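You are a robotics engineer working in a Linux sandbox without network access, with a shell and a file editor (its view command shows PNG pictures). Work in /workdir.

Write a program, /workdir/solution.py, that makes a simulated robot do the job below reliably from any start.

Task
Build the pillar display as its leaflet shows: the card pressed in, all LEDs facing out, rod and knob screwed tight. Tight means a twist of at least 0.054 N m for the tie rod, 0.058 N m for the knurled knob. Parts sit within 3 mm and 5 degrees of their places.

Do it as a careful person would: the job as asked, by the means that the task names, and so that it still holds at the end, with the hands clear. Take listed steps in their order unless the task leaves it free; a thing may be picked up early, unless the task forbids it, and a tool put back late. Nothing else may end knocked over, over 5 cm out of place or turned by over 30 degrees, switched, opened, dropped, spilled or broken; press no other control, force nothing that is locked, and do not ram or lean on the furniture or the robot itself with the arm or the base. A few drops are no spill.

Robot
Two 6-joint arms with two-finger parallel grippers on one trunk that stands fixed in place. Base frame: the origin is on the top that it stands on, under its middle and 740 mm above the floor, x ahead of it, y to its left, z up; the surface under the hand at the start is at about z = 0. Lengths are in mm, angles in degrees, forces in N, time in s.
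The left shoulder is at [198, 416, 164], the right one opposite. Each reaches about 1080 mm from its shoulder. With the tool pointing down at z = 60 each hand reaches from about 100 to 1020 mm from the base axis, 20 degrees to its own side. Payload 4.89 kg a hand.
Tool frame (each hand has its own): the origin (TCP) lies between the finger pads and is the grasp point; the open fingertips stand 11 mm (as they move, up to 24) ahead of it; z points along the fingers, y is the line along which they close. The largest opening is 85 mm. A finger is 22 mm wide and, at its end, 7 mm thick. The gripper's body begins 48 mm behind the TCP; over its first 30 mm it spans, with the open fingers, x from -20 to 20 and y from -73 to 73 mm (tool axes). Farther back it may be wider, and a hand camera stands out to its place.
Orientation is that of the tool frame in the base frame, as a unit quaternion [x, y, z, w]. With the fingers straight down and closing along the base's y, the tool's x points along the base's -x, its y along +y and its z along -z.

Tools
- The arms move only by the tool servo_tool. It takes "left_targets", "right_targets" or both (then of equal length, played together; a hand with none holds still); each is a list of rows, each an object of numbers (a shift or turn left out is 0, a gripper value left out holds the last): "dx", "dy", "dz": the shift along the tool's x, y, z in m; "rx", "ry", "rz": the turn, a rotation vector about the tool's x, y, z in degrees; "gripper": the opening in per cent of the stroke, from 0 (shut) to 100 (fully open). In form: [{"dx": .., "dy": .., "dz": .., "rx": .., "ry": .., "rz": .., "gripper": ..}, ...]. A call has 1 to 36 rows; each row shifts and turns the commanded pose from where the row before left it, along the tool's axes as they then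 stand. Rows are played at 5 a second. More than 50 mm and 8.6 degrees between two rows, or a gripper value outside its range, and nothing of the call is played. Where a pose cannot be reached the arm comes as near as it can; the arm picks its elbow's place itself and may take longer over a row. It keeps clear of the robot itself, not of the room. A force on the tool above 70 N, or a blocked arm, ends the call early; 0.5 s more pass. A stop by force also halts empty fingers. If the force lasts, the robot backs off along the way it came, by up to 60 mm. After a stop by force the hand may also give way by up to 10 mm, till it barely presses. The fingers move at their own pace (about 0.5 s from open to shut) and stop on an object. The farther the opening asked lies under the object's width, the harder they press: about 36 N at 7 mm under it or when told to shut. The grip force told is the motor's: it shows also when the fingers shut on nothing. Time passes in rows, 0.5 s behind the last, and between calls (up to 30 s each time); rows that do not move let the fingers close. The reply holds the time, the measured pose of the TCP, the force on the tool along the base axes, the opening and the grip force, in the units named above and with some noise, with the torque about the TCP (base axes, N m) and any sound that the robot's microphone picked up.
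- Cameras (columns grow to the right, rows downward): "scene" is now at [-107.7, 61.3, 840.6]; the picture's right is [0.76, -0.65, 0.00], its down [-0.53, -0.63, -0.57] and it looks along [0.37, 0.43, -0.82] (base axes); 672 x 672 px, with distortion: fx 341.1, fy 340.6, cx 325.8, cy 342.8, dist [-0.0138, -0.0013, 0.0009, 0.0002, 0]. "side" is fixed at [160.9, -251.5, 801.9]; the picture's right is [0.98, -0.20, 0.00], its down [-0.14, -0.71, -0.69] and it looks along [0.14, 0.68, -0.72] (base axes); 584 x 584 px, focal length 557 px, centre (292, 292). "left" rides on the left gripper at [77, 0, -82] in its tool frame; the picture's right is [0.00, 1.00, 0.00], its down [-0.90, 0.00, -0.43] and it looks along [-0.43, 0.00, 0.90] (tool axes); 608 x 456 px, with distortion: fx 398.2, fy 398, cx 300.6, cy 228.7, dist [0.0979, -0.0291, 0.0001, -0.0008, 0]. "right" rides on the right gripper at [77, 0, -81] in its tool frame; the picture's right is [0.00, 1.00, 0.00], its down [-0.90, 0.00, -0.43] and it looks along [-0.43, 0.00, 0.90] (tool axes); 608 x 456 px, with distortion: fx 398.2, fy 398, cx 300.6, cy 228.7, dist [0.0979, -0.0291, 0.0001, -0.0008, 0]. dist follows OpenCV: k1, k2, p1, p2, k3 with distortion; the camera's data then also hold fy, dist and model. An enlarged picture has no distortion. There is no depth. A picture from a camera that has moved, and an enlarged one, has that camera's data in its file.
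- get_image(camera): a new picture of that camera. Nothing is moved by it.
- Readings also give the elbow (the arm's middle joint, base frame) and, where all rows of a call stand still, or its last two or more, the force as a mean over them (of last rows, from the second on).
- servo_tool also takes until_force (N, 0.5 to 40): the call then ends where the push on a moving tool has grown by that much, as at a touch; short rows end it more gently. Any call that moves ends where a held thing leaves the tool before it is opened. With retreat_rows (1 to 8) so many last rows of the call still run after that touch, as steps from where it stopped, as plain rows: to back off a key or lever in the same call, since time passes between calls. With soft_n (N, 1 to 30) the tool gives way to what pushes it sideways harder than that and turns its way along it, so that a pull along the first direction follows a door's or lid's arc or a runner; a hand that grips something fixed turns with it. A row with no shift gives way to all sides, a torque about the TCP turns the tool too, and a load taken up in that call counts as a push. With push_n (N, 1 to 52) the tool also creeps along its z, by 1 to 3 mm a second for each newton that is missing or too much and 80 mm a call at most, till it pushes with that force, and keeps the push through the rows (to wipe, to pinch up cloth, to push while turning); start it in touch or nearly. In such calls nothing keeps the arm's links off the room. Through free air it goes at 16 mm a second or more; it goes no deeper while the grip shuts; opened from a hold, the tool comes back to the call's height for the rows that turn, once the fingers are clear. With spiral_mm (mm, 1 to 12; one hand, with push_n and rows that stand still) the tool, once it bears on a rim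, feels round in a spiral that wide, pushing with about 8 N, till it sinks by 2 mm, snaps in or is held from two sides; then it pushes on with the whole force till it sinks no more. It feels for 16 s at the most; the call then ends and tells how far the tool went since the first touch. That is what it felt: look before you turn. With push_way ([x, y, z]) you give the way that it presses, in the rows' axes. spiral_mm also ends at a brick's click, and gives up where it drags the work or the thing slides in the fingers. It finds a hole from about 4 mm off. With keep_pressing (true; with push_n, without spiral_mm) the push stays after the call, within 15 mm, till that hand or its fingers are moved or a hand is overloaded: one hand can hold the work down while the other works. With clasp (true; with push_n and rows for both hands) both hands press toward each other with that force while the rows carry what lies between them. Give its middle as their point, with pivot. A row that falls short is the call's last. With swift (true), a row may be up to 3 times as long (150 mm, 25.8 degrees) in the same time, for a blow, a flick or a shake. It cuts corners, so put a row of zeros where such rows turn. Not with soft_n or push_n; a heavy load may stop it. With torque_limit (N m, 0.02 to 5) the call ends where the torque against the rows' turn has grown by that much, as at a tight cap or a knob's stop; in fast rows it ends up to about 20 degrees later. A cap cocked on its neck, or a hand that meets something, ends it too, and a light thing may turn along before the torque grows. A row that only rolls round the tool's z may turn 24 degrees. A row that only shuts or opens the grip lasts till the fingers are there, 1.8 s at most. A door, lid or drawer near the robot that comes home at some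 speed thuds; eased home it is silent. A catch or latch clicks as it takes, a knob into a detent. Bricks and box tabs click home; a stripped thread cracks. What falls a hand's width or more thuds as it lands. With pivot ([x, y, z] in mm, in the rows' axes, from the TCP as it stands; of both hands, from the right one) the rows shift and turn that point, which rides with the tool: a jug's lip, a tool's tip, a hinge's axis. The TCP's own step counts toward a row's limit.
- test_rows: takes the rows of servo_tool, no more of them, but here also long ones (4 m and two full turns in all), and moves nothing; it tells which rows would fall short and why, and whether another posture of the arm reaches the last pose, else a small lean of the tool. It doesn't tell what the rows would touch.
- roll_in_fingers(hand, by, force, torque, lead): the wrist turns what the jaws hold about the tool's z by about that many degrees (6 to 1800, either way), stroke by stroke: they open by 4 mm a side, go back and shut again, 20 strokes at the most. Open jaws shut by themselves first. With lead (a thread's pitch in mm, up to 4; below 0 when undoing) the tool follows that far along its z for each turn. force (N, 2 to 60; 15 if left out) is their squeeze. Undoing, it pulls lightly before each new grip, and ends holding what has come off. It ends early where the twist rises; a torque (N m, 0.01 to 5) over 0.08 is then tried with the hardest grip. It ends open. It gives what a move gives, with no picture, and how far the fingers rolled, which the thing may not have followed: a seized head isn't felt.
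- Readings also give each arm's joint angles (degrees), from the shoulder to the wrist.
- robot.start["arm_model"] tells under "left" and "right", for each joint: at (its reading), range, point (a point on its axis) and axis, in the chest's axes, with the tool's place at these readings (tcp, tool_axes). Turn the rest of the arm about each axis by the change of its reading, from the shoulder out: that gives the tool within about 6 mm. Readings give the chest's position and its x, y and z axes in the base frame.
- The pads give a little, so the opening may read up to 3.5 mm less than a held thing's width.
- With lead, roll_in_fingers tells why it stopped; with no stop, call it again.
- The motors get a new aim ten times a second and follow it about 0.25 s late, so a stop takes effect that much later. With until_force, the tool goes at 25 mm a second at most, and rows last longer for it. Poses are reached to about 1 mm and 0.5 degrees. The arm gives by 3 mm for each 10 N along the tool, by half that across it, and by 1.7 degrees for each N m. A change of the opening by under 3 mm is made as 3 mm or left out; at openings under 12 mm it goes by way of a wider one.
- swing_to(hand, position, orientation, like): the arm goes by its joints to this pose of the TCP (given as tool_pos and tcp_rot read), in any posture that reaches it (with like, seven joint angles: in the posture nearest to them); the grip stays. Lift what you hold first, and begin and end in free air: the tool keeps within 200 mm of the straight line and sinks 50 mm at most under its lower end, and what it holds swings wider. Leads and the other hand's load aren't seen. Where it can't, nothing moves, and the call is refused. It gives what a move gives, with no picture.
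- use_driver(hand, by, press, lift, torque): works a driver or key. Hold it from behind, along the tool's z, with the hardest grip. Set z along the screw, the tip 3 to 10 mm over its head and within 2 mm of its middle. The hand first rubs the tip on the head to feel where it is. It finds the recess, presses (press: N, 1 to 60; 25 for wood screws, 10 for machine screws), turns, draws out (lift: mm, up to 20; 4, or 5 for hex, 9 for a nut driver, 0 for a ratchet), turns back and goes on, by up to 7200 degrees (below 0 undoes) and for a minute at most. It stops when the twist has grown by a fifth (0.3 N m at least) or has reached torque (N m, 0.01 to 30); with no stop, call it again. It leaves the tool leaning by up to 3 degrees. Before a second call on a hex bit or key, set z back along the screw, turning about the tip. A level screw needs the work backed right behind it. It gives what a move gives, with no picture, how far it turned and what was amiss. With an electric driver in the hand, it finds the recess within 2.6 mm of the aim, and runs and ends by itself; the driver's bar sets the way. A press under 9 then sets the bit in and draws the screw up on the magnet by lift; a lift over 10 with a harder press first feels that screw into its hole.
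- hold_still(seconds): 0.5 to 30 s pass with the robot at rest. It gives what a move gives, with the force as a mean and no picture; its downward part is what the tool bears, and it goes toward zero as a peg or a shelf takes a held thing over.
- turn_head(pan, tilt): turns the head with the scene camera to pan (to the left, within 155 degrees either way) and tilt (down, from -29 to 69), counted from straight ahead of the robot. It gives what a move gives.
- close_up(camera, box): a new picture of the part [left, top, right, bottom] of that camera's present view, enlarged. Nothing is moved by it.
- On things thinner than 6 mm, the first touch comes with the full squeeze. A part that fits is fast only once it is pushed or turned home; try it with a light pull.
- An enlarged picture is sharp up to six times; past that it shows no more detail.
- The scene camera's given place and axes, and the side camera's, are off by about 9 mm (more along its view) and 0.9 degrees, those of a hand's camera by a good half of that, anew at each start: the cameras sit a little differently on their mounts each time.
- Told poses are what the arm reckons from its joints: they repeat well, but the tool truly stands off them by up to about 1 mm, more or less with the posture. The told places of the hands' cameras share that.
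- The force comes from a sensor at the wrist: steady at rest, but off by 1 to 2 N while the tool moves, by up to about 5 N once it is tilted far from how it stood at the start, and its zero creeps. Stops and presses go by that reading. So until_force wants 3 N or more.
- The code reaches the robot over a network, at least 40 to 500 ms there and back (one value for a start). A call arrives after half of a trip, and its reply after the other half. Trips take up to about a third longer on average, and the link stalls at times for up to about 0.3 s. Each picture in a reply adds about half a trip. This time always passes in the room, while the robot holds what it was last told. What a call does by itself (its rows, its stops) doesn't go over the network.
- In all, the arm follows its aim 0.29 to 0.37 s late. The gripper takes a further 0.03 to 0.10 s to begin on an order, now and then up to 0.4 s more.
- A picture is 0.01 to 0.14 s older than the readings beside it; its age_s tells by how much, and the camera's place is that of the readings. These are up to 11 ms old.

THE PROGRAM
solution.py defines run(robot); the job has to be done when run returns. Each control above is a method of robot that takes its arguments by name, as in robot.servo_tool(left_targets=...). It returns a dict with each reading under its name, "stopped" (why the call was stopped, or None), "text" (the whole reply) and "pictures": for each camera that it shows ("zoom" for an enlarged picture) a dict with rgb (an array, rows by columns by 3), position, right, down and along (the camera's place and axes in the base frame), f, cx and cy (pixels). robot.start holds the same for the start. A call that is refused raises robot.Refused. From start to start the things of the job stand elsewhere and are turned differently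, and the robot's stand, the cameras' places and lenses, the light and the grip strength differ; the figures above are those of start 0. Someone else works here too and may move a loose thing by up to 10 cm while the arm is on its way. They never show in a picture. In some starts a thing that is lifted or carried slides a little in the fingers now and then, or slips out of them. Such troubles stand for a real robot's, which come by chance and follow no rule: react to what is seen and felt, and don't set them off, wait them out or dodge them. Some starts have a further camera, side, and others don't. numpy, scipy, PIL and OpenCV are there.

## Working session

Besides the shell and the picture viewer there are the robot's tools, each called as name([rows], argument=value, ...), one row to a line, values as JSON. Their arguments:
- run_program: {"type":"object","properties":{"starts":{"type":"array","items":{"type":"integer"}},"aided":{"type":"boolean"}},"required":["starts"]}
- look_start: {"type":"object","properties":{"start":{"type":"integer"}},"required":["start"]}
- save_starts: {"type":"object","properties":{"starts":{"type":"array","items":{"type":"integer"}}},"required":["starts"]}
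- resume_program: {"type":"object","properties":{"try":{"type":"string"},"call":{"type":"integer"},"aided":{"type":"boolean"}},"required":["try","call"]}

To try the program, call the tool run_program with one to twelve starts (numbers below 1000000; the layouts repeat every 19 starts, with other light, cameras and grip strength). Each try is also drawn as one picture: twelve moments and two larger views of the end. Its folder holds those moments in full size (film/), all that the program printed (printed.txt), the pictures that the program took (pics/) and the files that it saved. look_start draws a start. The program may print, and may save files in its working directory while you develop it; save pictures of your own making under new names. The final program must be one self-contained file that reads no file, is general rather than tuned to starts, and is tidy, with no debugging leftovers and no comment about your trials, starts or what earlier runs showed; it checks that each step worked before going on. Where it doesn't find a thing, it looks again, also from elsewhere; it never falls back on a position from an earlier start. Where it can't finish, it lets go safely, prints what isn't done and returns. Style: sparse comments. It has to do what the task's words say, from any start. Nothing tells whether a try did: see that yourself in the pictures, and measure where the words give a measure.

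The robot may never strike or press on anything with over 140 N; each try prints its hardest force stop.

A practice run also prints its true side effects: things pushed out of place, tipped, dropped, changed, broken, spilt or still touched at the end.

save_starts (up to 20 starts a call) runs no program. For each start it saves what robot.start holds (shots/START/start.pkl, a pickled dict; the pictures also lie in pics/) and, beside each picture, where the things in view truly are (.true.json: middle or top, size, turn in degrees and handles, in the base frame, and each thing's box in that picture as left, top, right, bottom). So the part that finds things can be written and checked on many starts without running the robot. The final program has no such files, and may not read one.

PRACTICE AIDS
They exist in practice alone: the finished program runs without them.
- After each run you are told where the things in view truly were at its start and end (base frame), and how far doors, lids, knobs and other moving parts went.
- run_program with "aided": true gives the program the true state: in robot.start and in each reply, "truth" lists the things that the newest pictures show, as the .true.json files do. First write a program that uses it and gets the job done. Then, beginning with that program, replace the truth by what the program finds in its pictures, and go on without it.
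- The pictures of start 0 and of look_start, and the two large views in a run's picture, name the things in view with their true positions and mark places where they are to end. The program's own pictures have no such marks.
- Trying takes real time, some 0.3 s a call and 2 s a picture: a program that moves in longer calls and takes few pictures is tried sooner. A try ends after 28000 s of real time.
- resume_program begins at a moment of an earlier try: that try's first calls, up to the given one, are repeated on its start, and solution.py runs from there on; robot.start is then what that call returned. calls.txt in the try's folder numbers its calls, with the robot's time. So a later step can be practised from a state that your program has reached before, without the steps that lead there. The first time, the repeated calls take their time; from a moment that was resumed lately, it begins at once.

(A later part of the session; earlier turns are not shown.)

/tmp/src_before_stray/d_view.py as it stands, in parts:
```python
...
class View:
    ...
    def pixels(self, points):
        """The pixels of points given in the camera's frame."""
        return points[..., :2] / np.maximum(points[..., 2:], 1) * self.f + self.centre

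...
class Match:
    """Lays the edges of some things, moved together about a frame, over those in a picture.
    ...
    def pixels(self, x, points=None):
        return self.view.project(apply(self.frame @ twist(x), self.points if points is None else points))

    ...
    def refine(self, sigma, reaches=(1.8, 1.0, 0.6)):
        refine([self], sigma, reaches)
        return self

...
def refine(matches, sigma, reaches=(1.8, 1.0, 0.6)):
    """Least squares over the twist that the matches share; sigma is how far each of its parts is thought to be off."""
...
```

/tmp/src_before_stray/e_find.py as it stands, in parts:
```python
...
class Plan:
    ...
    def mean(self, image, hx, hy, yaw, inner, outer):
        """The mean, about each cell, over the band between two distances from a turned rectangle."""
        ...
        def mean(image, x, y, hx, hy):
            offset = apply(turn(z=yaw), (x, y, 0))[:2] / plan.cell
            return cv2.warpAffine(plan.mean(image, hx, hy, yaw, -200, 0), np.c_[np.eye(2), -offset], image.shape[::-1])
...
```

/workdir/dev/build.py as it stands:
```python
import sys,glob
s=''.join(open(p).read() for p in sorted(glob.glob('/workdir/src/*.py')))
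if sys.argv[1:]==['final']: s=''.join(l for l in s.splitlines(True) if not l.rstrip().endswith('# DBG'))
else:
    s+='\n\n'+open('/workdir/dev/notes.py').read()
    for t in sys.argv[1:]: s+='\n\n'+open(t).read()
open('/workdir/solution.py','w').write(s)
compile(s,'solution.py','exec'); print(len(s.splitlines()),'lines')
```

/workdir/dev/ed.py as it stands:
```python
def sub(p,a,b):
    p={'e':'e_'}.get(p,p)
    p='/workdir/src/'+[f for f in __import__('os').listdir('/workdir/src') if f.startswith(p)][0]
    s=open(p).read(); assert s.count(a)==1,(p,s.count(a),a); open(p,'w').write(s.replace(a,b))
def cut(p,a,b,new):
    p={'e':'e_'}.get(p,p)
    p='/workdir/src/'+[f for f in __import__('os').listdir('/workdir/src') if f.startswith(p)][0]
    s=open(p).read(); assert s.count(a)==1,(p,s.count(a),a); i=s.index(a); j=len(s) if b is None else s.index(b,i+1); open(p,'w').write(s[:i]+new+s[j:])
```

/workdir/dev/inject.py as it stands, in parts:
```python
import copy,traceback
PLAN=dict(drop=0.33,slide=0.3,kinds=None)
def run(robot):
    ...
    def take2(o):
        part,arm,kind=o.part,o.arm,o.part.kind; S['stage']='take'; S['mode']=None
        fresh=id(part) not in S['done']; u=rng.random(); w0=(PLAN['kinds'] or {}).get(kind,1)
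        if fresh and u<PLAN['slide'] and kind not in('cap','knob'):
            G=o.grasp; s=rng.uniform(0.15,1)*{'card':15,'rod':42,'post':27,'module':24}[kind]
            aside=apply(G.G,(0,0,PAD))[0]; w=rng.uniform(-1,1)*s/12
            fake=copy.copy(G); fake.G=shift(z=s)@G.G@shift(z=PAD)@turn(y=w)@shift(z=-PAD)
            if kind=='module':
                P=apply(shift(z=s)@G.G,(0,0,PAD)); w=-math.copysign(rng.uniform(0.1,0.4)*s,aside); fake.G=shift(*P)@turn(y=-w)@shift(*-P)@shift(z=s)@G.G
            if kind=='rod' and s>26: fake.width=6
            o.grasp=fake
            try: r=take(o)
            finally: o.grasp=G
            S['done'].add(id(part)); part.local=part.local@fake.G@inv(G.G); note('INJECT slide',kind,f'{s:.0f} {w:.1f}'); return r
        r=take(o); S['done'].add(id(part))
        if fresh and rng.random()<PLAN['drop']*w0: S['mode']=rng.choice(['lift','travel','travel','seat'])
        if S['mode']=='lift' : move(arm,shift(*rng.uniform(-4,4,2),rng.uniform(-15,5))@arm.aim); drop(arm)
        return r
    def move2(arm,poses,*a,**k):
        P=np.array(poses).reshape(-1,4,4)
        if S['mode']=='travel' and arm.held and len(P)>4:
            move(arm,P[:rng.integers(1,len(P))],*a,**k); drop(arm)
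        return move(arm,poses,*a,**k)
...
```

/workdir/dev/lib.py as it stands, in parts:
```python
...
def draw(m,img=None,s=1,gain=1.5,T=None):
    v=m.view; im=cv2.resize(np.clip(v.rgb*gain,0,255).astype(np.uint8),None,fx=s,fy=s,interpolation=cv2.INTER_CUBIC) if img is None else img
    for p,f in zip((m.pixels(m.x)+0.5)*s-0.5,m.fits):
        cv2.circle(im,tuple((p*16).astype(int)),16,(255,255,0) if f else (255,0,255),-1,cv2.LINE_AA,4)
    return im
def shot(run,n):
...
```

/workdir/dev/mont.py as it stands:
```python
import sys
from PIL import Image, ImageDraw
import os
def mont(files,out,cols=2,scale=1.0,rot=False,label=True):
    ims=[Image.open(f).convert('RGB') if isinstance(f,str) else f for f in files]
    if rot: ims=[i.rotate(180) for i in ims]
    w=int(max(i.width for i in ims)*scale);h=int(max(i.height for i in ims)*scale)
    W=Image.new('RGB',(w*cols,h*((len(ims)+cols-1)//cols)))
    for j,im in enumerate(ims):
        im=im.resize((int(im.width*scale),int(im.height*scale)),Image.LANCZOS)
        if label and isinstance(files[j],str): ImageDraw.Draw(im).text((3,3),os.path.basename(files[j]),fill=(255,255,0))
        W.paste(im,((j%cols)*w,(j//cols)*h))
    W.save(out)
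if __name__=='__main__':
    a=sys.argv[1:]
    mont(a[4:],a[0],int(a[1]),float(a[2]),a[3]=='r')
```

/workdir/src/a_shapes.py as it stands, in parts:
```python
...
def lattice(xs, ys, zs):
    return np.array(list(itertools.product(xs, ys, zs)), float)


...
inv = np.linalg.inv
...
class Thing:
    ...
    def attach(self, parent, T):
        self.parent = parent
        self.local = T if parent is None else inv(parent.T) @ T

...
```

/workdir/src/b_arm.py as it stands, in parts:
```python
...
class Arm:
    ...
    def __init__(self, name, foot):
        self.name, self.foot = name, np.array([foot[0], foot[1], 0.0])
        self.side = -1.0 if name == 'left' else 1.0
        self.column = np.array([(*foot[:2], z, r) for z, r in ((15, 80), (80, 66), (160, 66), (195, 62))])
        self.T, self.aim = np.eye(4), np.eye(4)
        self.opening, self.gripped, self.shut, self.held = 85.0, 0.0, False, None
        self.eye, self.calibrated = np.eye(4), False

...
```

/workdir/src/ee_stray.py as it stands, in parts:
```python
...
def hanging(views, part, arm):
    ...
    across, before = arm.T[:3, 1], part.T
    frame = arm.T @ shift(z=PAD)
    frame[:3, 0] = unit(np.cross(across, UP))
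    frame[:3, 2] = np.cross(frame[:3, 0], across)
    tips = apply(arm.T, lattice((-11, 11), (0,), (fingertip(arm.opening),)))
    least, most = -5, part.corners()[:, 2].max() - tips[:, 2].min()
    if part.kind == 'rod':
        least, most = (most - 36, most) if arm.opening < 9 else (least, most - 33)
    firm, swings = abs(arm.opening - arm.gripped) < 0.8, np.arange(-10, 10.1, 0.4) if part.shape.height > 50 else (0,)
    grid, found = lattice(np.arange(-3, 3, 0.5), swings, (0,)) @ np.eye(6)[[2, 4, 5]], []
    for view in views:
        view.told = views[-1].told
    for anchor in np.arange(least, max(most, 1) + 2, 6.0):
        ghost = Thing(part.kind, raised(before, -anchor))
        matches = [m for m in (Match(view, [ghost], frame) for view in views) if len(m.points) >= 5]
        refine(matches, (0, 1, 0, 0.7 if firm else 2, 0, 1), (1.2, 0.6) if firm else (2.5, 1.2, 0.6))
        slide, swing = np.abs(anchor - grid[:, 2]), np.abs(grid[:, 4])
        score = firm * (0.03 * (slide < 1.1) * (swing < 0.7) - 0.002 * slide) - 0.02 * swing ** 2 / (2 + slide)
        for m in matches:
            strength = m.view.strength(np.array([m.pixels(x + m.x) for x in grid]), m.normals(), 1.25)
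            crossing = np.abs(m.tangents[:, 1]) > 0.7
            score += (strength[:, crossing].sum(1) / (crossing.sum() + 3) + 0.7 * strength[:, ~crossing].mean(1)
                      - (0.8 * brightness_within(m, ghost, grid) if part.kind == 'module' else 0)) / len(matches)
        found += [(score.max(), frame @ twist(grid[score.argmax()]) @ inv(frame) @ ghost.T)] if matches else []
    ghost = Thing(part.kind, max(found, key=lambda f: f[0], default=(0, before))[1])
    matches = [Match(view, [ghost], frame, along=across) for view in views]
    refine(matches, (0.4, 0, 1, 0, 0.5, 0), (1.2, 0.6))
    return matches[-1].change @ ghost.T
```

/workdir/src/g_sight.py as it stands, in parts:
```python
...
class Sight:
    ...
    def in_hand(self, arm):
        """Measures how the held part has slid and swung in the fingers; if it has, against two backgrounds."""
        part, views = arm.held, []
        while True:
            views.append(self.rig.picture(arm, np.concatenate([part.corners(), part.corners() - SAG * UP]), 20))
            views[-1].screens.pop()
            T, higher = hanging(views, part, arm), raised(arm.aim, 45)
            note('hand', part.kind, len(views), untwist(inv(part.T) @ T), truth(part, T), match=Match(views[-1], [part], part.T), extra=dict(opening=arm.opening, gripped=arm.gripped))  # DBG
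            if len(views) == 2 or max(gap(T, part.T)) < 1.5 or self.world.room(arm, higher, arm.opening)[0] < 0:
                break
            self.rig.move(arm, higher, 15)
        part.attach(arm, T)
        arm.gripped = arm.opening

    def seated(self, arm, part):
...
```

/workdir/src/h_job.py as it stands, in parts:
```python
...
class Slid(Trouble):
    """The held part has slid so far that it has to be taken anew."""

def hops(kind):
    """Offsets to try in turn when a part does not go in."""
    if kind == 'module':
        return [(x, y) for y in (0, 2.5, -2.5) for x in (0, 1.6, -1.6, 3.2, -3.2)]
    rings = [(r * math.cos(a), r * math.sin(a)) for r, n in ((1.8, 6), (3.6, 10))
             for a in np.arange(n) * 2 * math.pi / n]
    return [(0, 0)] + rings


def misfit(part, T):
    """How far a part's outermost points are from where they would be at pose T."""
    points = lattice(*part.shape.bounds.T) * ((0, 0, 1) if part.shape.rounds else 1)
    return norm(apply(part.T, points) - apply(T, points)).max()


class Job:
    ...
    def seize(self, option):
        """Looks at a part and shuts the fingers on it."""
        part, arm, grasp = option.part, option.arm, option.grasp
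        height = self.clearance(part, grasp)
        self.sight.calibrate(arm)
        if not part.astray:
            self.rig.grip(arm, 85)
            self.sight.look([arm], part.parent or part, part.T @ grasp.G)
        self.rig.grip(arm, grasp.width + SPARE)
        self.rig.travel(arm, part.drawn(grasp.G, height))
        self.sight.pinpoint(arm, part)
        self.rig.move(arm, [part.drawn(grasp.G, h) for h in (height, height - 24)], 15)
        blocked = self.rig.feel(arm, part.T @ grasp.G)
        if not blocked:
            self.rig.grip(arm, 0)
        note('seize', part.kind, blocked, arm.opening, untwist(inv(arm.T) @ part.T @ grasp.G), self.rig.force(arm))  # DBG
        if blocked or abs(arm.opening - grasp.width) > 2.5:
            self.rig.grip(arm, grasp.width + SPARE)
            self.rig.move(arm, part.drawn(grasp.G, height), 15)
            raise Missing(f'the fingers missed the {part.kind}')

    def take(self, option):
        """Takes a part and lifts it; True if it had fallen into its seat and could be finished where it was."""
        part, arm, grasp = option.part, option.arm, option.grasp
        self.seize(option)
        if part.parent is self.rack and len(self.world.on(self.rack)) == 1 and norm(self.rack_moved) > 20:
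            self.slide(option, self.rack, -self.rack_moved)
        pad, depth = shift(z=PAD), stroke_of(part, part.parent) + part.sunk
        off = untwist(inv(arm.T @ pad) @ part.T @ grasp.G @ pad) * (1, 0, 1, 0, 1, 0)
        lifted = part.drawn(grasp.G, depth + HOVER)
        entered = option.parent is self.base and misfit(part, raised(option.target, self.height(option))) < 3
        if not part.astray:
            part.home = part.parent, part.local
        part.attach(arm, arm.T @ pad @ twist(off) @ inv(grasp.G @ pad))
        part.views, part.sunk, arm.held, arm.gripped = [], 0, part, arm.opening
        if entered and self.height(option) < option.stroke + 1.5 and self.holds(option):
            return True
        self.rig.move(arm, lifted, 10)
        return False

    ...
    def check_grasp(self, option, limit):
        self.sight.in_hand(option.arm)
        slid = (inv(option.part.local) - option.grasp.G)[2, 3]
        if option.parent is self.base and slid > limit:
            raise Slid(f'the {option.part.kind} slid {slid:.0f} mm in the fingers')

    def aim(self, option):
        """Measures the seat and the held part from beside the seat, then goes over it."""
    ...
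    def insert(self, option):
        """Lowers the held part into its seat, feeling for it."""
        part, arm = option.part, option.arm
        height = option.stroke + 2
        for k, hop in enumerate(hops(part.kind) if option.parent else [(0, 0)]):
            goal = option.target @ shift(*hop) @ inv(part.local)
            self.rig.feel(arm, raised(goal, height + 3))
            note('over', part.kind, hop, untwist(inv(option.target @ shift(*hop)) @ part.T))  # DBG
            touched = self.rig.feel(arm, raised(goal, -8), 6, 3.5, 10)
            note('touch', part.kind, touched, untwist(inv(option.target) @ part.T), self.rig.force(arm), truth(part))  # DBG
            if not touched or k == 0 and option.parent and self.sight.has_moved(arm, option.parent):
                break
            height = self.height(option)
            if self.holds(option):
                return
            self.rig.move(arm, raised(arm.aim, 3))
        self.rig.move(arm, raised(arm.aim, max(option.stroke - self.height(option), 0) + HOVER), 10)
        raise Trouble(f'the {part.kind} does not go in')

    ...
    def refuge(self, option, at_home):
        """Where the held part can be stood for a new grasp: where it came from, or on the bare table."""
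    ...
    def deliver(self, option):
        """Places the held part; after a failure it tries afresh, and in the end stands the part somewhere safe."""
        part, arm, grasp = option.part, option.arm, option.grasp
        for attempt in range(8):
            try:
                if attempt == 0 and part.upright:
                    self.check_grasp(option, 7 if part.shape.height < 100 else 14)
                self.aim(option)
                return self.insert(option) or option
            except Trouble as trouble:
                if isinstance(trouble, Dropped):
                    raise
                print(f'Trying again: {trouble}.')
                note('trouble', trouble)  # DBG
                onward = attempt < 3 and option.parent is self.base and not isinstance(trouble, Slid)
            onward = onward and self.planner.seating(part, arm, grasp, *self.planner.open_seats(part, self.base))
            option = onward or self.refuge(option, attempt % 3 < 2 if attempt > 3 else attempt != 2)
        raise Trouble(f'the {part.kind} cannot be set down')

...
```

```bash
cd /workdir && python3 dev/chk.py 035
```

```text
== 035_start44
50 survey 10 [750. 1060. -930.] base 1.26 holder 0.85 rack 1.30 cap 1.33 knob 1.19
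88 room [14.99 -0.49] [0. 0.]
109 slide rack [14.99 -0.49] [16.9 -0.2]
134 INJECT slide card 13 0.2
136 hand card 2 [1.0 0.0 -12.5 -0. -1.0 -0. ] TRUE [0.6 -0.3 -0.4] tilt 1 #15
136 trouble the card slid 12 mm in the fingers
416 INJECT drop post [400. 451. 200.]
442 far post [400. 451.] 0.58 0.58 0.50 #37
463 near post 0.69 TRUE [-0.4 -0.8 -0.6] tilt 0 #38
463 found post base False 0 [399.7 451.1 14.1 0. 0. -53.0] TRUE [-0.4 -0.7 0.3] tilt 0
490 INJECT drop post [354. 744. 194.]
515 far post [354. 743.] 0.68 0.68 0.52 #41
536 near post 0.77 TRUE [0.8 -0.5 -0.1] tilt 0 #42
536 found post holder False 0 [354.1 746.6 4.6 0.3 -0.0 -114.0] TRUE [0.8 -0.5 -0.1] tilt 0
553 pin2 post 0.7 [0.0 -0.4 0.9 -0.0 -0.0 -0.2] TRUE [0.8 -0.7 0.8] tilt 0 n=121 s=0.9 #44
594 INJECT slide post 21 0.9
596 hand post 2 [-2.1 -0.0 -21.2 0. 0.7 0. ] TRUE [0.1 -0.2 0.2] tilt 0 #53
596 trouble the post slid 21 mm in the fingers
818 hand module 2 [-1.6 -0.0 -0.9 -0. 0.6 -0. ] TRUE [-1.3 0.4 -0.5] tilt 0 #100
823 INJECT drop module [420. 264. 296.]
846 far module [421. 280.] 0.67 0.66 0.66 #101
869 near module 0.48 TRUE [0.6 -0.4 -0.3] tilt 0 #102
869 found module rack False 0 [420.7 279.5 3.7 0.3 -0.1 -90.6] TRUE [-0.6 -0.4 0.3] tilt 0
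889 pin2 module 0.4 [0.0 -0. 0.9 0.1 -0.1 0.2 ] TRUE [-0.5 -0.7 1.1] tilt 0 n=177 s=0.5 #104
rolls [900, 900, 182, 1, 900, 900, 210, 1] locates 0 hops 0 end 1164 roll the twist at the wrist rose to
== 035_start48
56 survey 10 [770. 1070. -950.] base 0.83 holder 0.91 rack 0.97 cap 1.20 knob 1.09
101 room [14.97 -0.89] [0. 0.]
124 slide rack [14.97 -0.89] [17.1 -0.6]
153 INJECT slide card 2 -0.2
156 hand card 2 [1.2 0.0 -1.9 -0. -1.6 0. ] TRUE [1. 0.1 -0.6] tilt 1 #16
194 INJECT slide rod 38 -1.2
197 hand rod 2 [2.6 -1.4 -37.9 -0. -1.1 0. ] TRUE [0.3 2.4 -0.6] tilt 3 #23
197 trouble the rod slid 38 mm in the fingers
213 seated rod TRUE [-5.4 -1.6 -0.8] tilt 8 n=164 s=0.39 #27
233 far rod [279. 651.] 0.52 0.52 0.52 #28
256 near rod 0.64 TRUE [0.2 1.1 -1. ] tilt 8 #29
256 found rod None True 24 [279.6 650.3 5.1 1.5 -10.3 -127.9] TRUE [0.2 1.1 -1. ] tilt 8
268 pin2 rod 0.6 [-0.0 0.0 -0.0 0.0 0.0 0. ] TRUE [0.2 1.1 -1. ] tilt 8 n=108 s=0.7 #30
278 hand rod 1 [-0.3 -0.4 -0.4 -0.2 0.2 -0. ] TRUE [0.2 0.6 -0.9] tilt 8 #31
636 INJECT drop module [252. 267. 332.]
658 far module [253. 283.] 0.59 0.57 0.43 #67
683 near module 0.45 TRUE [0.6 -1.1 -0.3] tilt 0 #68
683 found module rack False 0 [254.5 283.7 4.3 0.5 -0.1 -93.1] TRUE [0.6 -1.1 -0.3] tilt 0
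702 pin2 module 0.4 [0.2 0.2 0.7 0.0 -0.0 -0.3 ] TRUE [0.6 -0.8 0.5] tilt 0 n=164 s=0.5 #70
754 INJECT slide module 22 8.8
754 hand module 1 [-0.6 -0.0 -17.6 -0. -0.8 -0. ] TRUE [-8.4 0.3 -5.6] tilt 0 #79
757 hand module 2 [-12.7 -0.0 -19.2 0. 4.4 0. ] TRUE [-1.8 0.5 -4.2] tilt 0 #80
757 trouble the module slid 19 mm in the fingers
761 hand module 1 [0.0 0. -0.2 0. 0.0 -0. ] TRUE [-1.8 0.4 -4.1] tilt 5 #82
772 over module (1.6, 0) [-0.0 0.0 28.5 -0.1 -0.0 0.1]
847 trouble the module does not go in
848 hand module 1 [-0.0 -0.0 0.1 0. -0.0 0. ] TRUE [-4.2 1.7 -4.3] tilt 7 #85
859 over module (1.6, 0) [-0.6 -0.3 27.1 0.0 -0.0 -0.3]
934 trouble the module does not go in
941 hand module 1 [-0.0 0.0 1.1 -0. 0.0 0. ] TRUE [-8. 0.9 -5.8] tilt 11 #87
952 seated module TRUE [-19.6 2.2 0. ] tilt 0 n=133 s=0.36 #88
970 far module [530. 281.] 0.62 0.59 0.52 #89
992 near module 0.43 TRUE [0.2 -0.7 0.2] tilt 0 #90
992 found module None True 0 [510.2 284.2 0.2 0.4 -0.0 0.8] TRUE [-0.2 -0.7 -0.2] tilt 0
1005 pin2 module 0.3 [-0.0 -0.0 -0.6 -0.3 0.0 -0.2] TRUE [-0.2 -0.7 -0.2] tilt 0 n=192 s=0.7 #91
1058 INJECT slide module 18 -3.6
1061 hand module 2 [7.2 -0.1 -17.8 -0. -2.7 0. ] TRUE [-0.9 0.4 -1.9] tilt 0 #101
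1061 trouble the module slid 17 mm in the fingers
1097 hand module 2 [-1.0 -0.2 -21.5 0. 0.5 0. ] TRUE [-0.4 -0.2 -0.2] tilt 0 #110
1097 trouble the module slid 22 mm in the fingers
1132 hand module 2 [-1.9 -0.0 -0.4 0. 0.9 -0. ] TRUE [-0.5 0. -1.5] tilt 0 #119
1218 dropped cap [343.27 130.34 134.19]
1221 trouble the cap left the fingers
1243 far cap [343. 130.] 0.88 0.88 0.88 #135
1262 near cap 0.82 TRUE [-0.4 -1.3 -0.1] tilt 0 #136
1262 found cap None False 0 [343.2 130.3 0. 0. 0. 7.0] TRUE [-0.4 -1.3 0. ] tilt 0
1328 hand knob 2 [0.4 0.4 2.1 0.5 -0.5 -0. ] TRUE [-0.6 -0.7 1.2] tilt 1 #149
1345 pull 0.03 0.73
1353 over knob (1.8, 0.0) [0.1 0.0 11.3 -0.2 0.0 -0.0]
1364 pull -2.76 -1.8199999999999998
rolls [900, 900, 202, 1, 900, 900, 181, 0] locates 1 hops 30 end 1546 roll the twist at the wrist rose to
```

```bash
cd /workdir && grep -E "hand (module|knob)|touch knob" runs/035_start48/log.txt | cut -c1-150 | sed -n '3,8p;22,40p'; python3 - <<'E'
import sys; sys.path.insert(0,'/workdir/dev')
from lib import *
ims=[]
for n in (79,80,82,85,87,149):
    v,th,ch,d=shot('035_start48',n); part=ch[0]
    m=Match(v,[part],part.T)
    im=np.clip(255*(v.rgb/255)**0.55,0,255).astype(np.uint8); im2=draw(m,im.copy())
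    uv=m.pixels(m.x); c=int(uv[:,0].mean()); w=45 if n<149 else 130
    ims.append(Image.fromarray(np.hstack([im[:,c-w:c+w],im2[:,c-w:c+w]]) if n<149 else im2[:,c-w:c+w]).resize((270,684) if n<149 else (270,473),Image.BICUBIC))
mont(ims,'/tmp/a.png',6)
E
```

```text
718 hand module 1 [ 0.77  0.    1.19 -0.   -0.35  0.  ] TRUE [-2.1  0.2 -1.4] tilt 1 n=171 s=0.00 [0. 0. 0. 0. 0. 0.] #73
754 hand module 1 [ -0.61  -0.06 -17.61  -0.    -0.89  -0.  ] TRUE [-8.4  0.3 -5.6] tilt 0 n=147 s=0.00 [0. 0. 0. 0. 0. 0.] #79
757 hand module 2 [-12.76  -0.06 -19.26   0.     4.43   0.  ] TRUE [-1.8  0.5 -4.2] tilt 0 n=148 s=0.00 [0. 0. 0. 0. 0. 0.] #80
761 hand module 1 [ 0.06  0.   -0.28  0.    0.07 -0.  ] TRUE [-1.8  0.4 -4.1] tilt 5 n=151 s=0.00 [0. 0. 0. 0. 0. 0.] #82
848 hand module 1 [-0.09 -0.01  0.11  0.   -0.06  0.  ] TRUE [-4.2  1.7 -4.3] tilt 7 n=152 s=0.00 [0. 0. 0. 0. 0. 0.] #85
941 hand module 1 [-0.06  0.01  1.14 -0.    0.03  0.  ] TRUE [-8.   0.9 -5.8] tilt 11 n=153 s=0.00 [0. 0. 0. 0. 0. 0.] #87
1319 hand knob 1 [ 0.39  0.37 -0.75  0.6  -0.6   0.  ] TRUE [-0.5 -0.7  1. ] tilt 1 n=96 s=0.00 [0. 0. 0. 0. 0. 0.] #146
1326 hand knob 1 [ 0.3   0.33  2.3   0.37 -0.37 -0.  ] TRUE [-0.5 -1.4  0.3] tilt 1 n=88 s=0.00 [0. 0. 0. 0. 0. 0.] #148
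1328 hand knob 2 [ 0.44  0.47  2.12  0.57 -0.57 -0.  ] TRUE [-0.6 -0.7  1.2] tilt 1 n=88 s=0.00 [0. 0. 0. 0. 0. 0.] #149
1336 touch knob True [ 0.43 -0.67  8.38  0.13 -0.05  0.26] [-0.3 -0.4  0.5] TRUE [ 35.5 -34.5  86.8] tilt 1
1356 touch knob True [ 1.77  0.66  7.27 -0.34  0.17 -0.06] [-0.6  0.1 -1. ] TRUE [-1.8 -2.6  1.8] tilt 2
1375 touch knob True [ 0.83  1.18  4.78  0.13 -0.16  0.26] [-0.5 -0.4 -0.2] TRUE [-0.8 -3.1  4.4] tilt 2
```

View /tmp/a.png

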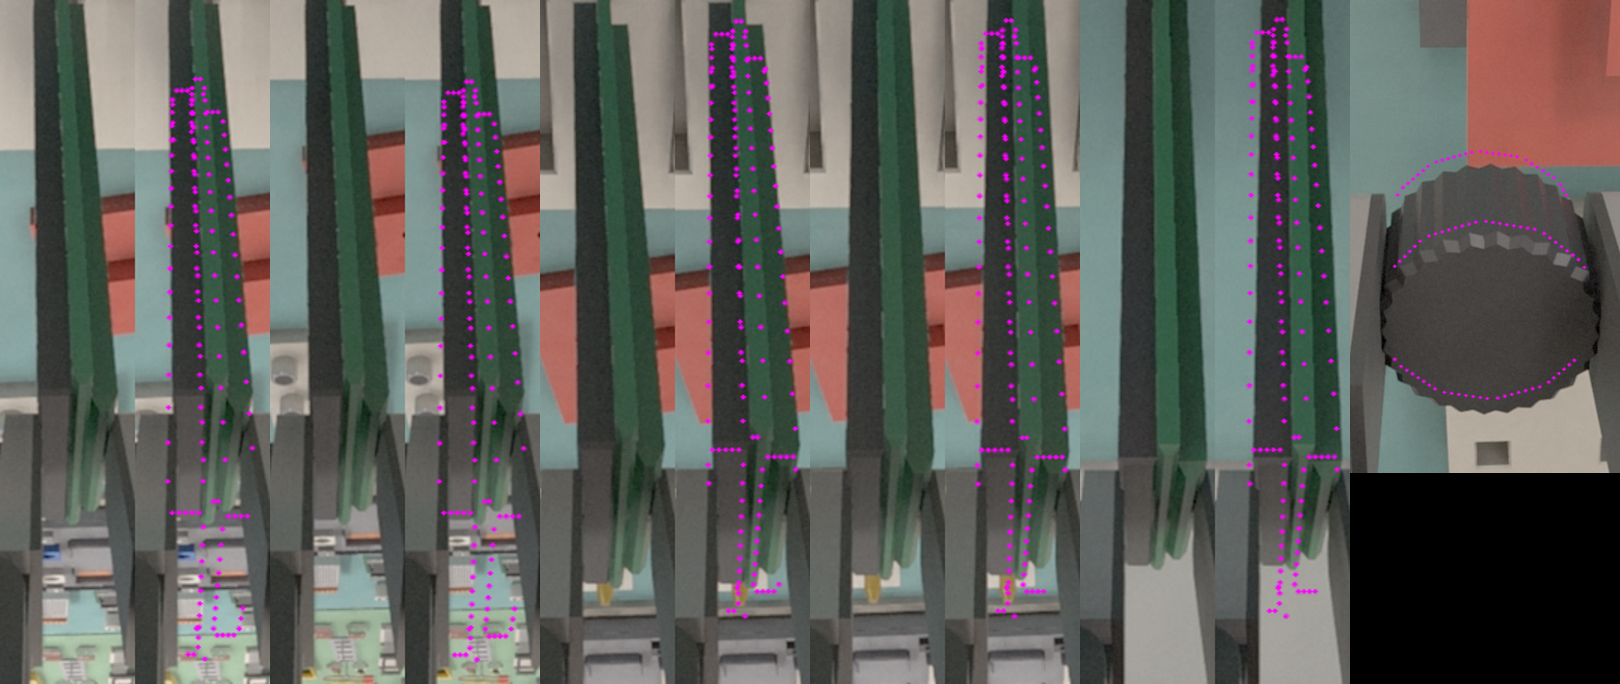

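```bash
cd /workdir && python3 - <<'E'
import sys; sys.path.insert(0,'/workdir/dev')
from lib import *
for n in (79,82,87):
    v,th,ch,d=shot('035_start48',n); print(v.f,v.centre,v.centre*398/v.f)
E
awk '$1>1328 && $1<1392' runs/035_start48/trace.txt | sed 's/{"left joints.*//; s/the push on the tool grew by/push/' | cut -c1-150; grep -E "^13[3-9]. " runs/035_start48/log.txt | cut -c1-130
```

```text
435.9 [284.2 231.4] [259.49 211.28]
473.0 [285.1 264.4] [239.89 222.48]
474.1 [285. 265.] [239.25 222.46]
1328.5 l 5 {} [350.  468.4 293.2] 26.6 [-0.4, -0.4, -1.2]   
1331.3 l 8 {} [300.7 469.3 240. ] 26.6 [-0.4, -0.1, -0.2]   
1333.9 l 9 {'until_force': 6.0} [300.2 468.9 213.8] 26.6 [0.5, -0.3, -0.5]   
1335.3 l 9 {'until_force': 6} [300.4 468.8 207.6] 26.6 [-0.3, -0.6, 0.9] stopped in row 4 (left hand): the force on the tool changed by as much as was
1336.5 l 7 {'until_force': 6} [300.5 468.9 207.6] 26.6 [-0.3, -0.4, 0.5] stopped in row 2 (left hand): the force on the tool changed by as much as was
1342.2 l 23 {} [298.4 469.9 207. ] 26.6 [2.3, 0.8, 1.8]   
1343.5 l 3 {} [298.5 469.8 207. ] 26.6 [0.8, 0.0, 0.0]   
1344.9 l 3 {} [298.4 469.8 209.8] 26.6 [0.0, 0.4, -0.6]   
1350.3 l 23 {} [299.4 469.2 209.9] 26.6 [0.3, -0.3, -1.0]   
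1351.7 l 3 {} [299.7 469.3 212.9] 26.6 [-0.2, -0.2, -1.1]   
1353.1 l 3 {'until_force': 6.0} [301.1 470.6 210.6] 26.6 [-0.3, -0.6, -0.2]   
1354.5 l 8 {'until_force': 6} [300.6 470.9 206.7] 26.6 [-1.8, 0.0, -0.8] stopped in row 4 (left hand): the force on the tool changed by as much as was
1355.7 l 7 {'until_force': 6} [300.5 471.  206.5] 26.6 [-0.6, 0.1, -1.0] stopped in row 3 (left hand): the force on the tool changed by as much as was
1361.0 l 23 {} [300.  468.6 206.1] 26.6 [-0.7, 4.7, -0.9]   
1362.5 l 3 {} [300.1 468.6 206.5] 26.6 [0.0, 5.0, -2.5]   
1363.9 l 3 {} [300.1 467.5 209. ] 26.6 [0.1, 0.5, -1.0]   
1369.3 l 23 {} [301.2 470.4 209.2] 26.6 [0.2, -0.3, -1.0]   
1370.7 l 3 {} [301.3 470.5 212.2] 26.6 [0.2, 0.0, -0.6]   
1372.0 l 3 {'until_force': 6.0} [299.8 470.4 210.1] 26.6 [-0.1, -0.9, -0.7]   
1373.6 l 8 {'until_force': 6} [299.5 470.4 204. ] 26.6 [-1.1, -0.1, -0.4] stopped in row 5 (left hand): the force on the tool changed by as much as wa
1374.7 l 6 {'until_force': 6} [299.5 470.5 204. ] 27.4 [-0.5, -0.4, -0.2] stopped in row 3 (left hand): the force on the tool changed by as much as wa
1380.1 l 23 {} [300.1 469.7 203.4] 27.4 [-1.7, -0.7, 2.6]   
1381.5 l 3 {} [300.1 469.7 203.4] 27.4 [-0.9, -0.8, -0.1]   
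1382.9 l 3 {} [300.  469.7 203.4] 27.4 [-0.4, -0.3, -6.2]   
1384.2 l 3 {} [300.1 469.7 203.4] 27.4 [-0.6, -0.6, -0.2]   
1385.4 l 1 {} [300.1 469.7 203.4] 36.0 [-0.8, 0.1, -0.1]   
1386.8 l 3 {} [299.9 470.5 206.4] 36.0 [-0.8, -0.5, -1.2]   
1334 over knob (0, 0) [ 0.21 -0.47 14.58  0.13 -0.05  0.26]
1336 touch knob True [ 0.43 -0.67  8.38  0.13 -0.05  0.26] [-0.3 -0.4  0.5] TRUE [ 35.5 -34.5  86.8] tilt 1
1336 there base n=116 s=0.88 [-0.09  0.39 -0.    0.19  0.07 -0.18] #150
1342 turned 7.8 [1.75 0.52 1.24]
1345 pull 0.03 0.73
1353 over knob (1.8, 0.0) [ 0.18  0.01 11.37 -0.22  0.06 -0.06]
1356 touch knob True [ 1.77  0.66  7.27 -0.34  0.17 -0.06] [-0.6  0.1 -1. ] TRUE [-1.8 -2.6  1.8] tilt 2
1361 turned 6.9 [-0.67  4.74 -0.68]
1364 pull -2.76 -1.8199999999999998
1372 over knob (0.9000000000000002, 1.5588457268119895) [ 0.14 -0.66 10.88  0.13 -0.28  0.26]
1375 touch knob True [ 0.83  1.18  4.78  0.13 -0.16  0.26] [-0.5 -0.4 -0.2] TRUE [-0.8 -3.1  4.4] tilt 2
1380 turned 4.2 [-1.59 -0.77  2.64]
1383 pull 0.04 5.92
```

```bash
cd /workdir && python3 - <<'E'
import sys; sys.path.insert(0,'dev')
from ed import *
sub('ee','swing ** 2 / (2 + slide)','swing ** 2 / (2 + slide + arm.slid)')
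sub('ee','''    firm, swings = abs(arm.opening - arm.gripped) < 0.8, np.arange(-10, 10.1, 0.4) if part.shape.height > 50 else (0,)
    grid, found = lattice(np.arange(-3, 3, 0.5), swings, (0,)) @ np.eye(6)[[2, 4, 5]], []
''','''    firm, tall, found = abs(arm.opening - arm.gripped) < 0.8, part.shape.height > 50, []
    grid = np.array([(0, 0, z, 0, a, 0) for z in np.arange(-3, 3, 0.5) for a in np.arange(-25 * tall, 25 * tall + 1) * 0.4])
''')
sub('ee','refine(matches, (0.4, 0, 1, 0, 0.5, 0), (1.2, 0.6))','refine(matches, (0.4 * tall, 0, 1, 0, 0.5 * tall, 0), (1.2, 0.6))')
sub('b','self.opening, self.gripped, self.shut, self.held = 85.0, 0.0, False, None','''self.opening, self.shut = 85.0, False
        self.held, self.gripped, self.slid = None, 0.0, 0.0''')
sub('g','''        part.attach(arm, T)
        arm.gripped = arm.opening
''','''        arm.gripped, arm.slid = arm.opening, max(arm.slid + (part.T - T)[2, 3], 0)
        part.attach(arm, T)
''')
sub('h','part.views, part.sunk, arm.held, arm.gripped = [], 0, part, arm.opening','''part.views, part.sunk = [], 0
        arm.held, arm.gripped, arm.slid = part, arm.opening, 0.0''')
sub('h','''        slid = (inv(option.part.local) - option.grasp.G)[2, 3]
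        if option.parent is self.base and slid > limit:
            raise Slid(f'the {option.part.kind} slid {slid:.0f} mm in the fingers')
''','''        if option.parent is self.base and option.arm.slid > limit:
            raise Slid(f'the {option.part.kind} slid {option.arm.slid:.0f} mm in the fingers')
''')
cut('h','def hops(kind)','def misfit','''def hops(kind, holder):
    """Offsets to try in turn when a part does not go in."""
    if holder is None:
        return [(0, 0)]
    if holder.kind == 'rack':
        return [(0, 0), (3, 0), (-3, 0), (6, 0), (-6, 0), (0, 3), (0, -3)]
    if kind == 'module':
        return [(x, y) for y in (0, 2.5, -2.5) for x in (0, 1.6, -1.6, 3.2, -3.2)]
    rings = [(r * math.cos(a), r * math.sin(a)) for r, n in ((1.8, 6), (3.6, 10))
             for a in np.arange(n) * 2 * math.pi / n]
    return [(0, 0)] + rings


''')
sub('h','enumerate(hops(part.kind) if option.parent else [(0, 0)])','enumerate(hops(part.kind, option.parent))')
sub('h','''        part, arm, grasp = option.part, option.arm, option.grasp
        for attempt in range(8):''','''        part, arm, grasp = option.part, option.arm, option.grasp
        at_home = itertools.cycle((True, False, False))
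        for attempt in range(8):''')
sub('h','self.refuge(option, attempt % 3 < 2 if attempt > 3 else attempt != 2)','self.refuge(option, next(at_home))')
sub('h','''                self.aim(option)
                return self.insert(option) or option
''','''                self.aim(option)
                self.insert(option)
                return option
''')
E
sed -i "s/PLAN=dict(drop=0.33,slide=0.3,kinds=None)/PLAN=dict(drop=0.3,slide=0.1,kinds=dict(card=2.5,rod=2.5,cap=2,knob=2.5))/; s/rng.choice(\['lift','travel','travel','seat'\])/rng.choice(['lift','travel','travel','travel','travel','seat'])/; s/move(arm,P\[:rng.integers(1,len(P))\],\*a,\*\*k); drop(arm)/move(arm,P[:rng.integers(len(P)\/\/4+1,len(P)*3\/\/4+1)],*a,**k); drop(arm)/; s/if S\['mode'\]=='travel' and arm.held and len(P)>4:/if S['mode']=='travel' and arm.held and len(P)>4 and norm(P[-1,:2,3]-arm.T[:2,3])>60:/" dev/inject.py && python3 dev/build.py dev/inject.py && python3 -c "import solution"
```

```text
2318 lines
```

run_program(starts=[49,54,55,56], aided=true)

```text
start 49: the program ran to its end; ended at 227 s after 93 calls; force stops 0; side effects: none; picture: runs/036_start49/film.png
truly, at the start (base frame, mm): pillar base middle [299.0, 527.0, 21.0], turned 90.0 degrees; corner post middle [291.0, 751.0, 75.0], turned -93.0 degrees; corner post middle [288.0, 696.0, 75.0], turned -93.0 degrees; corner post middle [355.0, 748.0, 75.0], turned -93.0 degrees; corner post middle [352.0, 693.0, 75.0], turned -93.0 degrees; narrow led module middle [232.0, 381.0, 64.0], turned -98.0 degrees; narrow led module middle [285.0, 374.0, 64.0], turned -98.0 degrees; narrow led module middle [339.0, 366.0, 64.0], turned -98.0 degrees; narrow led module middle [392.0, 359.0, 64.0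], turned -98.0 degrees; pillar cap middle [97.0, 219.0, 13.0], turned -119.0 degrees; player card middle [349.0, 638.0, 34.0], turned -93.0 degrees; tie rod middle [282.0, 643.0, 83.0], turned -93.0 degrees; knurled knob middle [406.0, 491.0, 9.0], turned -46.0 degrees; pillar leaflet middle [575.0, 575.0, 133.0], turned -90.0 degrees; carrying handle middle [421.0, -20.0, 26.0], turned -90.0 degrees; side lock middle [359.0, 12.0, 16.0], turned -90.0 degrees
truly, at the end (base frame, mm): pillar base middle [299.0, 527.0, 21.0], turned 90.0 degrees; corner post middle [291.0, 751.0, 75.0], turned -93.0 degrees; corner post middle [289.0, 696.0, 75.0], turned -93.0 degrees; corner post middle [355.0, 748.0, 75.0], turned -93.0 degrees; corner post middle [353.0, 693.0, 75.0], turned -93.0 degrees; narrow led module middle [275.0, 374.0, 64.0], turned -96.0 degrees; narrow led module middle [329.0, 366.0, 64.0], turned -96.0 degrees; narrow led module middle [382.0, 360.0, 64.0], turned -96.0 degrees; narrow led module middle [436.0, 354.0, 64.0], turned -96.0 degrees; pillar cap middle [97.0, 219.0, 13.0], turned -119.0 degrees; player card middle [333.0, 577.0, 38.0], turned 21.0 degrees; tie rod middle [283.0, 644.0, 83.0], turned -93.0 degrees; knurled knob middle [406.0, 491.0, 9.0], turned -46.0 degrees; pillar leaflet middle [575.0, 575.0, 133.0], turned -90.0 degrees; module holder middle [356.0, 363.0, 14.0], turned -96.0 degrees; post holder middle [321.0, 695.0, 14.0], turned -93.0 degrees
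Trying again: injected.
Trying again: no arm can bring the card to the base.
Trying again: no arm can bring the card to the base.
Trying again: no arm can bring the card to the base.
Trying again: no arm can bring the card to the base.
Trying again: no arm can bring the card to the base.
Stopped no arm can bring the card to the base ['card', 'rod', 'post', 'post', 'post', 'post', 'module', 'module', 'module', 'module', 'cap', 'knob']

start 54: the program ran to its end; ended at 193 s after 100 calls; force stops 0; side effects: none; picture: runs/036_start54/film.png
truly, at the start (base frame, mm): pillar base middle [252.0, -52.0, 21.0], turned 79.0 degrees; corner post middle [307.0, 201.0, 75.0], turned -130.0 degrees; corner post middle [272.0, 159.0, 75.0], turned -130.0 degrees; corner post middle [356.0, 160.0, 75.0], turned -130.0 degrees; corner post middle [321.0, 118.0, 75.0], turned -130.0 degrees; narrow led module middle [206.0, -206.0, 64.0], turned -104.0 degrees; narrow led module middle [259.0, -219.0, 64.0], turned -104.0 degrees; narrow led module middle [311.0, -232.0, 64.0], turned -104.0 degrees; narrow led module middle [364.0, -245.0, 64.0], turned -104.0 degrees; pillar cap middle [414.0, -379.0, 13.0], turned -179.0 degrees; player card middle [286.0, 76.0, 34.0], turned -130.0 degrees; tie rod middle [235.0, 120.0, 83.0], turned -130.0 degrees; knurled knob middle [371.0, -75.0, 9.0], turned -19.0 degrees; pillar leaflet middle [536.0, 0.0, 133.0], turned -89.0 degrees; carrying handle middle [421.0, -570.0, 26.0], turned -90.0 degrees; side lock middle [359.0, -538.0, 16.0], turned -90.0 degrees
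truly, at the end (base frame, mm): pillar base middle [252.0, -52.0, 21.0], turned 79.0 degrees; corner post middle [307.0, 201.0, 75.0], turned -130.0 degrees; corner post middle [272.0, 159.0, 75.0], turned -130.0 degrees; corner post middle [356.0, 160.0, 75.0], turned -130.0 degrees; corner post middle [321.0, 118.0, 75.0], turned -130.0 degrees; narrow led module middle [206.0, -206.0, 64.0], turned -104.0 degrees; narrow led module middle [259.0, -219.0, 64.0], turned -104.0 degrees; narrow led module middle [311.0, -232.0, 64.0], turned -104.0 degrees; narrow led module middle [364.0, -245.0, 64.0], turned -104.0 degrees; pillar cap middle [414.0, -379.0, 13.0], turned -179.0 degrees; player card middle [286.0, 76.0, 34.0], turned -130.0 degrees; tie rod middle [235.0, 120.0, 83.0], turned -130.0 degrees; knurled knob middle [371.0, -75.0, 9.0], turned -19.0 degrees; locating pin middle [208.0, -626.0, 20.0], turned -90.0 degrees; locating pin middle [262.0, -626.0, 20.0], turned -90.0 degrees; magnet foot middle [208.0, -570.0, 18.0], turned -90.0 degrees
Trying again: the rack has to be looked at again.
Trying again: the rack has to be looked at again.
Trying again: the rack has to be looked at again.
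Trying again: the rack has to be looked at again.
Trying again: the rack has to be looked at again.
Stopped the rack has to be looked at again ['card', 'rod', 'post', 'post', 'post', 'post', 'module', 'module', 'module', 'module', 'cap', 'knob']

start 55: the program ran to its end; ended at 191 s after 70 calls; force stops 0; side effects: none; picture: runs/036_start55/film.png
truly, at the start (base frame, mm): pillar base middle [229.0, 222.0, 21.0], turned -39.0 degrees; corner post middle [422.0, 313.0, 75.0], turned -101.0 degrees; corner post middle [412.0, 259.0, 75.0], turned -101.0 degrees; corner post middle [485.0, 301.0, 75.0], turned -101.0 degrees; corner post middle [475.0, 247.0, 75.0], turned -101.0 degrees; narrow led module middle [200.0, 37.0, 64.0], turned -84.0 degrees; narrow led module middle [254.0, 42.0, 64.0], turned -84.0 degrees; narrow led module middle [308.0, 48.0, 64.0], turned -84.0 degrees; narrow led module middle [362.0, 54.0, 64.0], turned -84.0 degrees; pillar cap middle [449.0, -213.0, 13.0], turned -63.0 degrees; player card middle [465.0, 193.0, 34.0], turned -101.0 degrees; tie rod middle [399.0, 207.0, 83.0], turned -101.0 degrees; knurled knob middle [234.0, -83.0, 9.0], turned 17.0 degrees; pillar leaflet middle [624.0, 140.0, 133.0], turned -90.0 degrees; post holder middle [443.0, 253.0, 14.0], turned -101.0 degrees; module holder middle [281.0, 45.0, 14.0], turned -84.0 degrees
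truly, at the end (base frame, mm): pillar base middle [229.0, 222.0, 21.0], turned -39.0 degrees; corner post middle [422.0, 313.0, 75.0], turned -101.0 degrees; corner post middle [412.0, 258.0, 75.0], turned -101.0 degrees; corner post middle [485.0, 301.0, 75.0], turned -101.0 degrees; corner post middle [475.0, 247.0, 75.0], turned -101.0 degrees; narrow led module middle [200.0, 37.0, 64.0], turned -84.0 degrees; narrow led module middle [254.0, 42.0, 64.0], turned -84.0 degrees; narrow led module middle [308.0, 48.0, 64.0], turned -84.0 degrees; narrow led module middle [362.0, 54.0, 64.0], turned -84.0 degrees; pillar cap middle [449.0, -213.0, 13.0], turned -63.0 degrees; player card middle [375.0, 153.0, 4.0], turned -147.0 degrees; tie rod middle [399.0, 207.0, 83.0], turned -101.0 degrees; knurled knob middle [234.0, -83.0, 9.0], turned 17.0 degrees; module holder middle [281.0, 45.0, 14.0], turned -84.0 degrees; pillar leaflet middle [624.0, 140.0, 133.0], turned -90.0 degrees; post holder middle [443.0, 253.0, 14.0], turned -101.0 degrees
Trying again: injected.
Trying again: no arm can bring the card to the base.
Trying again: no arm can bring the card to the base.
Trying again: no arm can bring the card to the base.
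Trying again: no arm can bring the card to the base.
Trying again: no arm can bring the card to the base.
Stopped no arm can bring the card to the base ['card', 'rod', 'post', 'post', 'post', 'post', 'module', 'module', 'module', 'module', 'cap', 'knob']

start 56: the program ran to its end; ended at 166 s after 66 calls; force stops 0; side effects: none; picture: runs/036_start56/film.png
truly, at the start (base frame, mm): pillar base middle [390.0, 468.0, 21.0], turned 73.0 degrees; corner post middle [422.0, 743.0, 75.0], turned -106.0 degrees; corner post middle [407.0, 690.0, 75.0], turned -106.0 degrees; corner post middle [483.0, 726.0, 75.0], turned -106.0 degrees; corner post middle [469.0, 673.0, 75.0], turned -106.0 degrees; narrow led module middle [253.0, 302.0, 64.0], turned -93.0 degrees; narrow led module middle [307.0, 299.0, 64.0], turned -93.0 degrees; narrow led module middle [361.0, 296.0, 64.0], turned -93.0 degrees; narrow led module middle [415.0, 293.0, 64.0], turned -93.0 degrees; pillar cap middle [374.0, 116.0, 13.0], turned 78.0 degrees; player card middle [454.0, 619.0, 34.0], turned -106.0 degrees; tie rod middle [390.0, 639.0, 83.0], turned -106.0 degrees; knurled knob middle [222.0, 97.0, 9.0], turned 0.0 degrees; carrying handle middle [471.0, -70.0, 26.0], turned -90.0 degrees; post holder middle [438.0, 681.0, 14.0], turned -106.0 degrees; side lock middle [409.0, -38.0, 16.0], turned -90.0 degrees
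truly, at the end (base frame, mm): pillar base middle [390.0, 468.0, 21.0], turned 73.0 degrees; corner post middle [422.0, 743.0, 75.0], turned -106.0 degrees; corner post middle [407.0, 690.0, 75.0], turned -106.0 degrees; corner post middle [483.0, 726.0, 75.0], turned -106.0 degrees; corner post middle [469.0, 673.0, 75.0], turned -106.0 degrees; narrow led module middle [253.0, 302.0, 64.0], turned -93.0 degrees; narrow led module middle [307.0, 299.0, 64.0], turned -93.0 degrees; narrow led module middle [361.0, 296.0, 64.0], turned -93.0 degrees; narrow led module middle [415.0, 293.0, 64.0], turned -93.0 degrees; pillar cap middle [374.0, 116.0, 13.0], turned 78.0 degrees; player card middle [434.0, 563.0, 4.0], turned 163.0 degrees; tie rod middle [390.0, 639.0, 83.0], turned -106.0 degrees; knurled knob middle [222.0, 97.0, 9.0], turned 0.0 degrees; pillar leaflet middle [624.0, 490.0, 133.0], turned -90.0 degrees; post holder middle [438.0, 681.0, 14.0], turned -106.0 degrees; module holder middle [334.0, 297.0, 14.0], turned -93.0 degrees
Trying again: injected.
Trying again: no arm can bring the card to the base.
Trying again: no arm can bring the card to the base.
Trying again: no arm can bring the card to the base.
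Trying again: no arm can bring the card to the base.
Trying again: no arm can bring the card to the base.
Stopped no arm can bring the card to the base ['card', 'rod', 'post', 'post', 'post', 'post', 'module', 'module', 'module', 'module', 'cap', 'knob']
```

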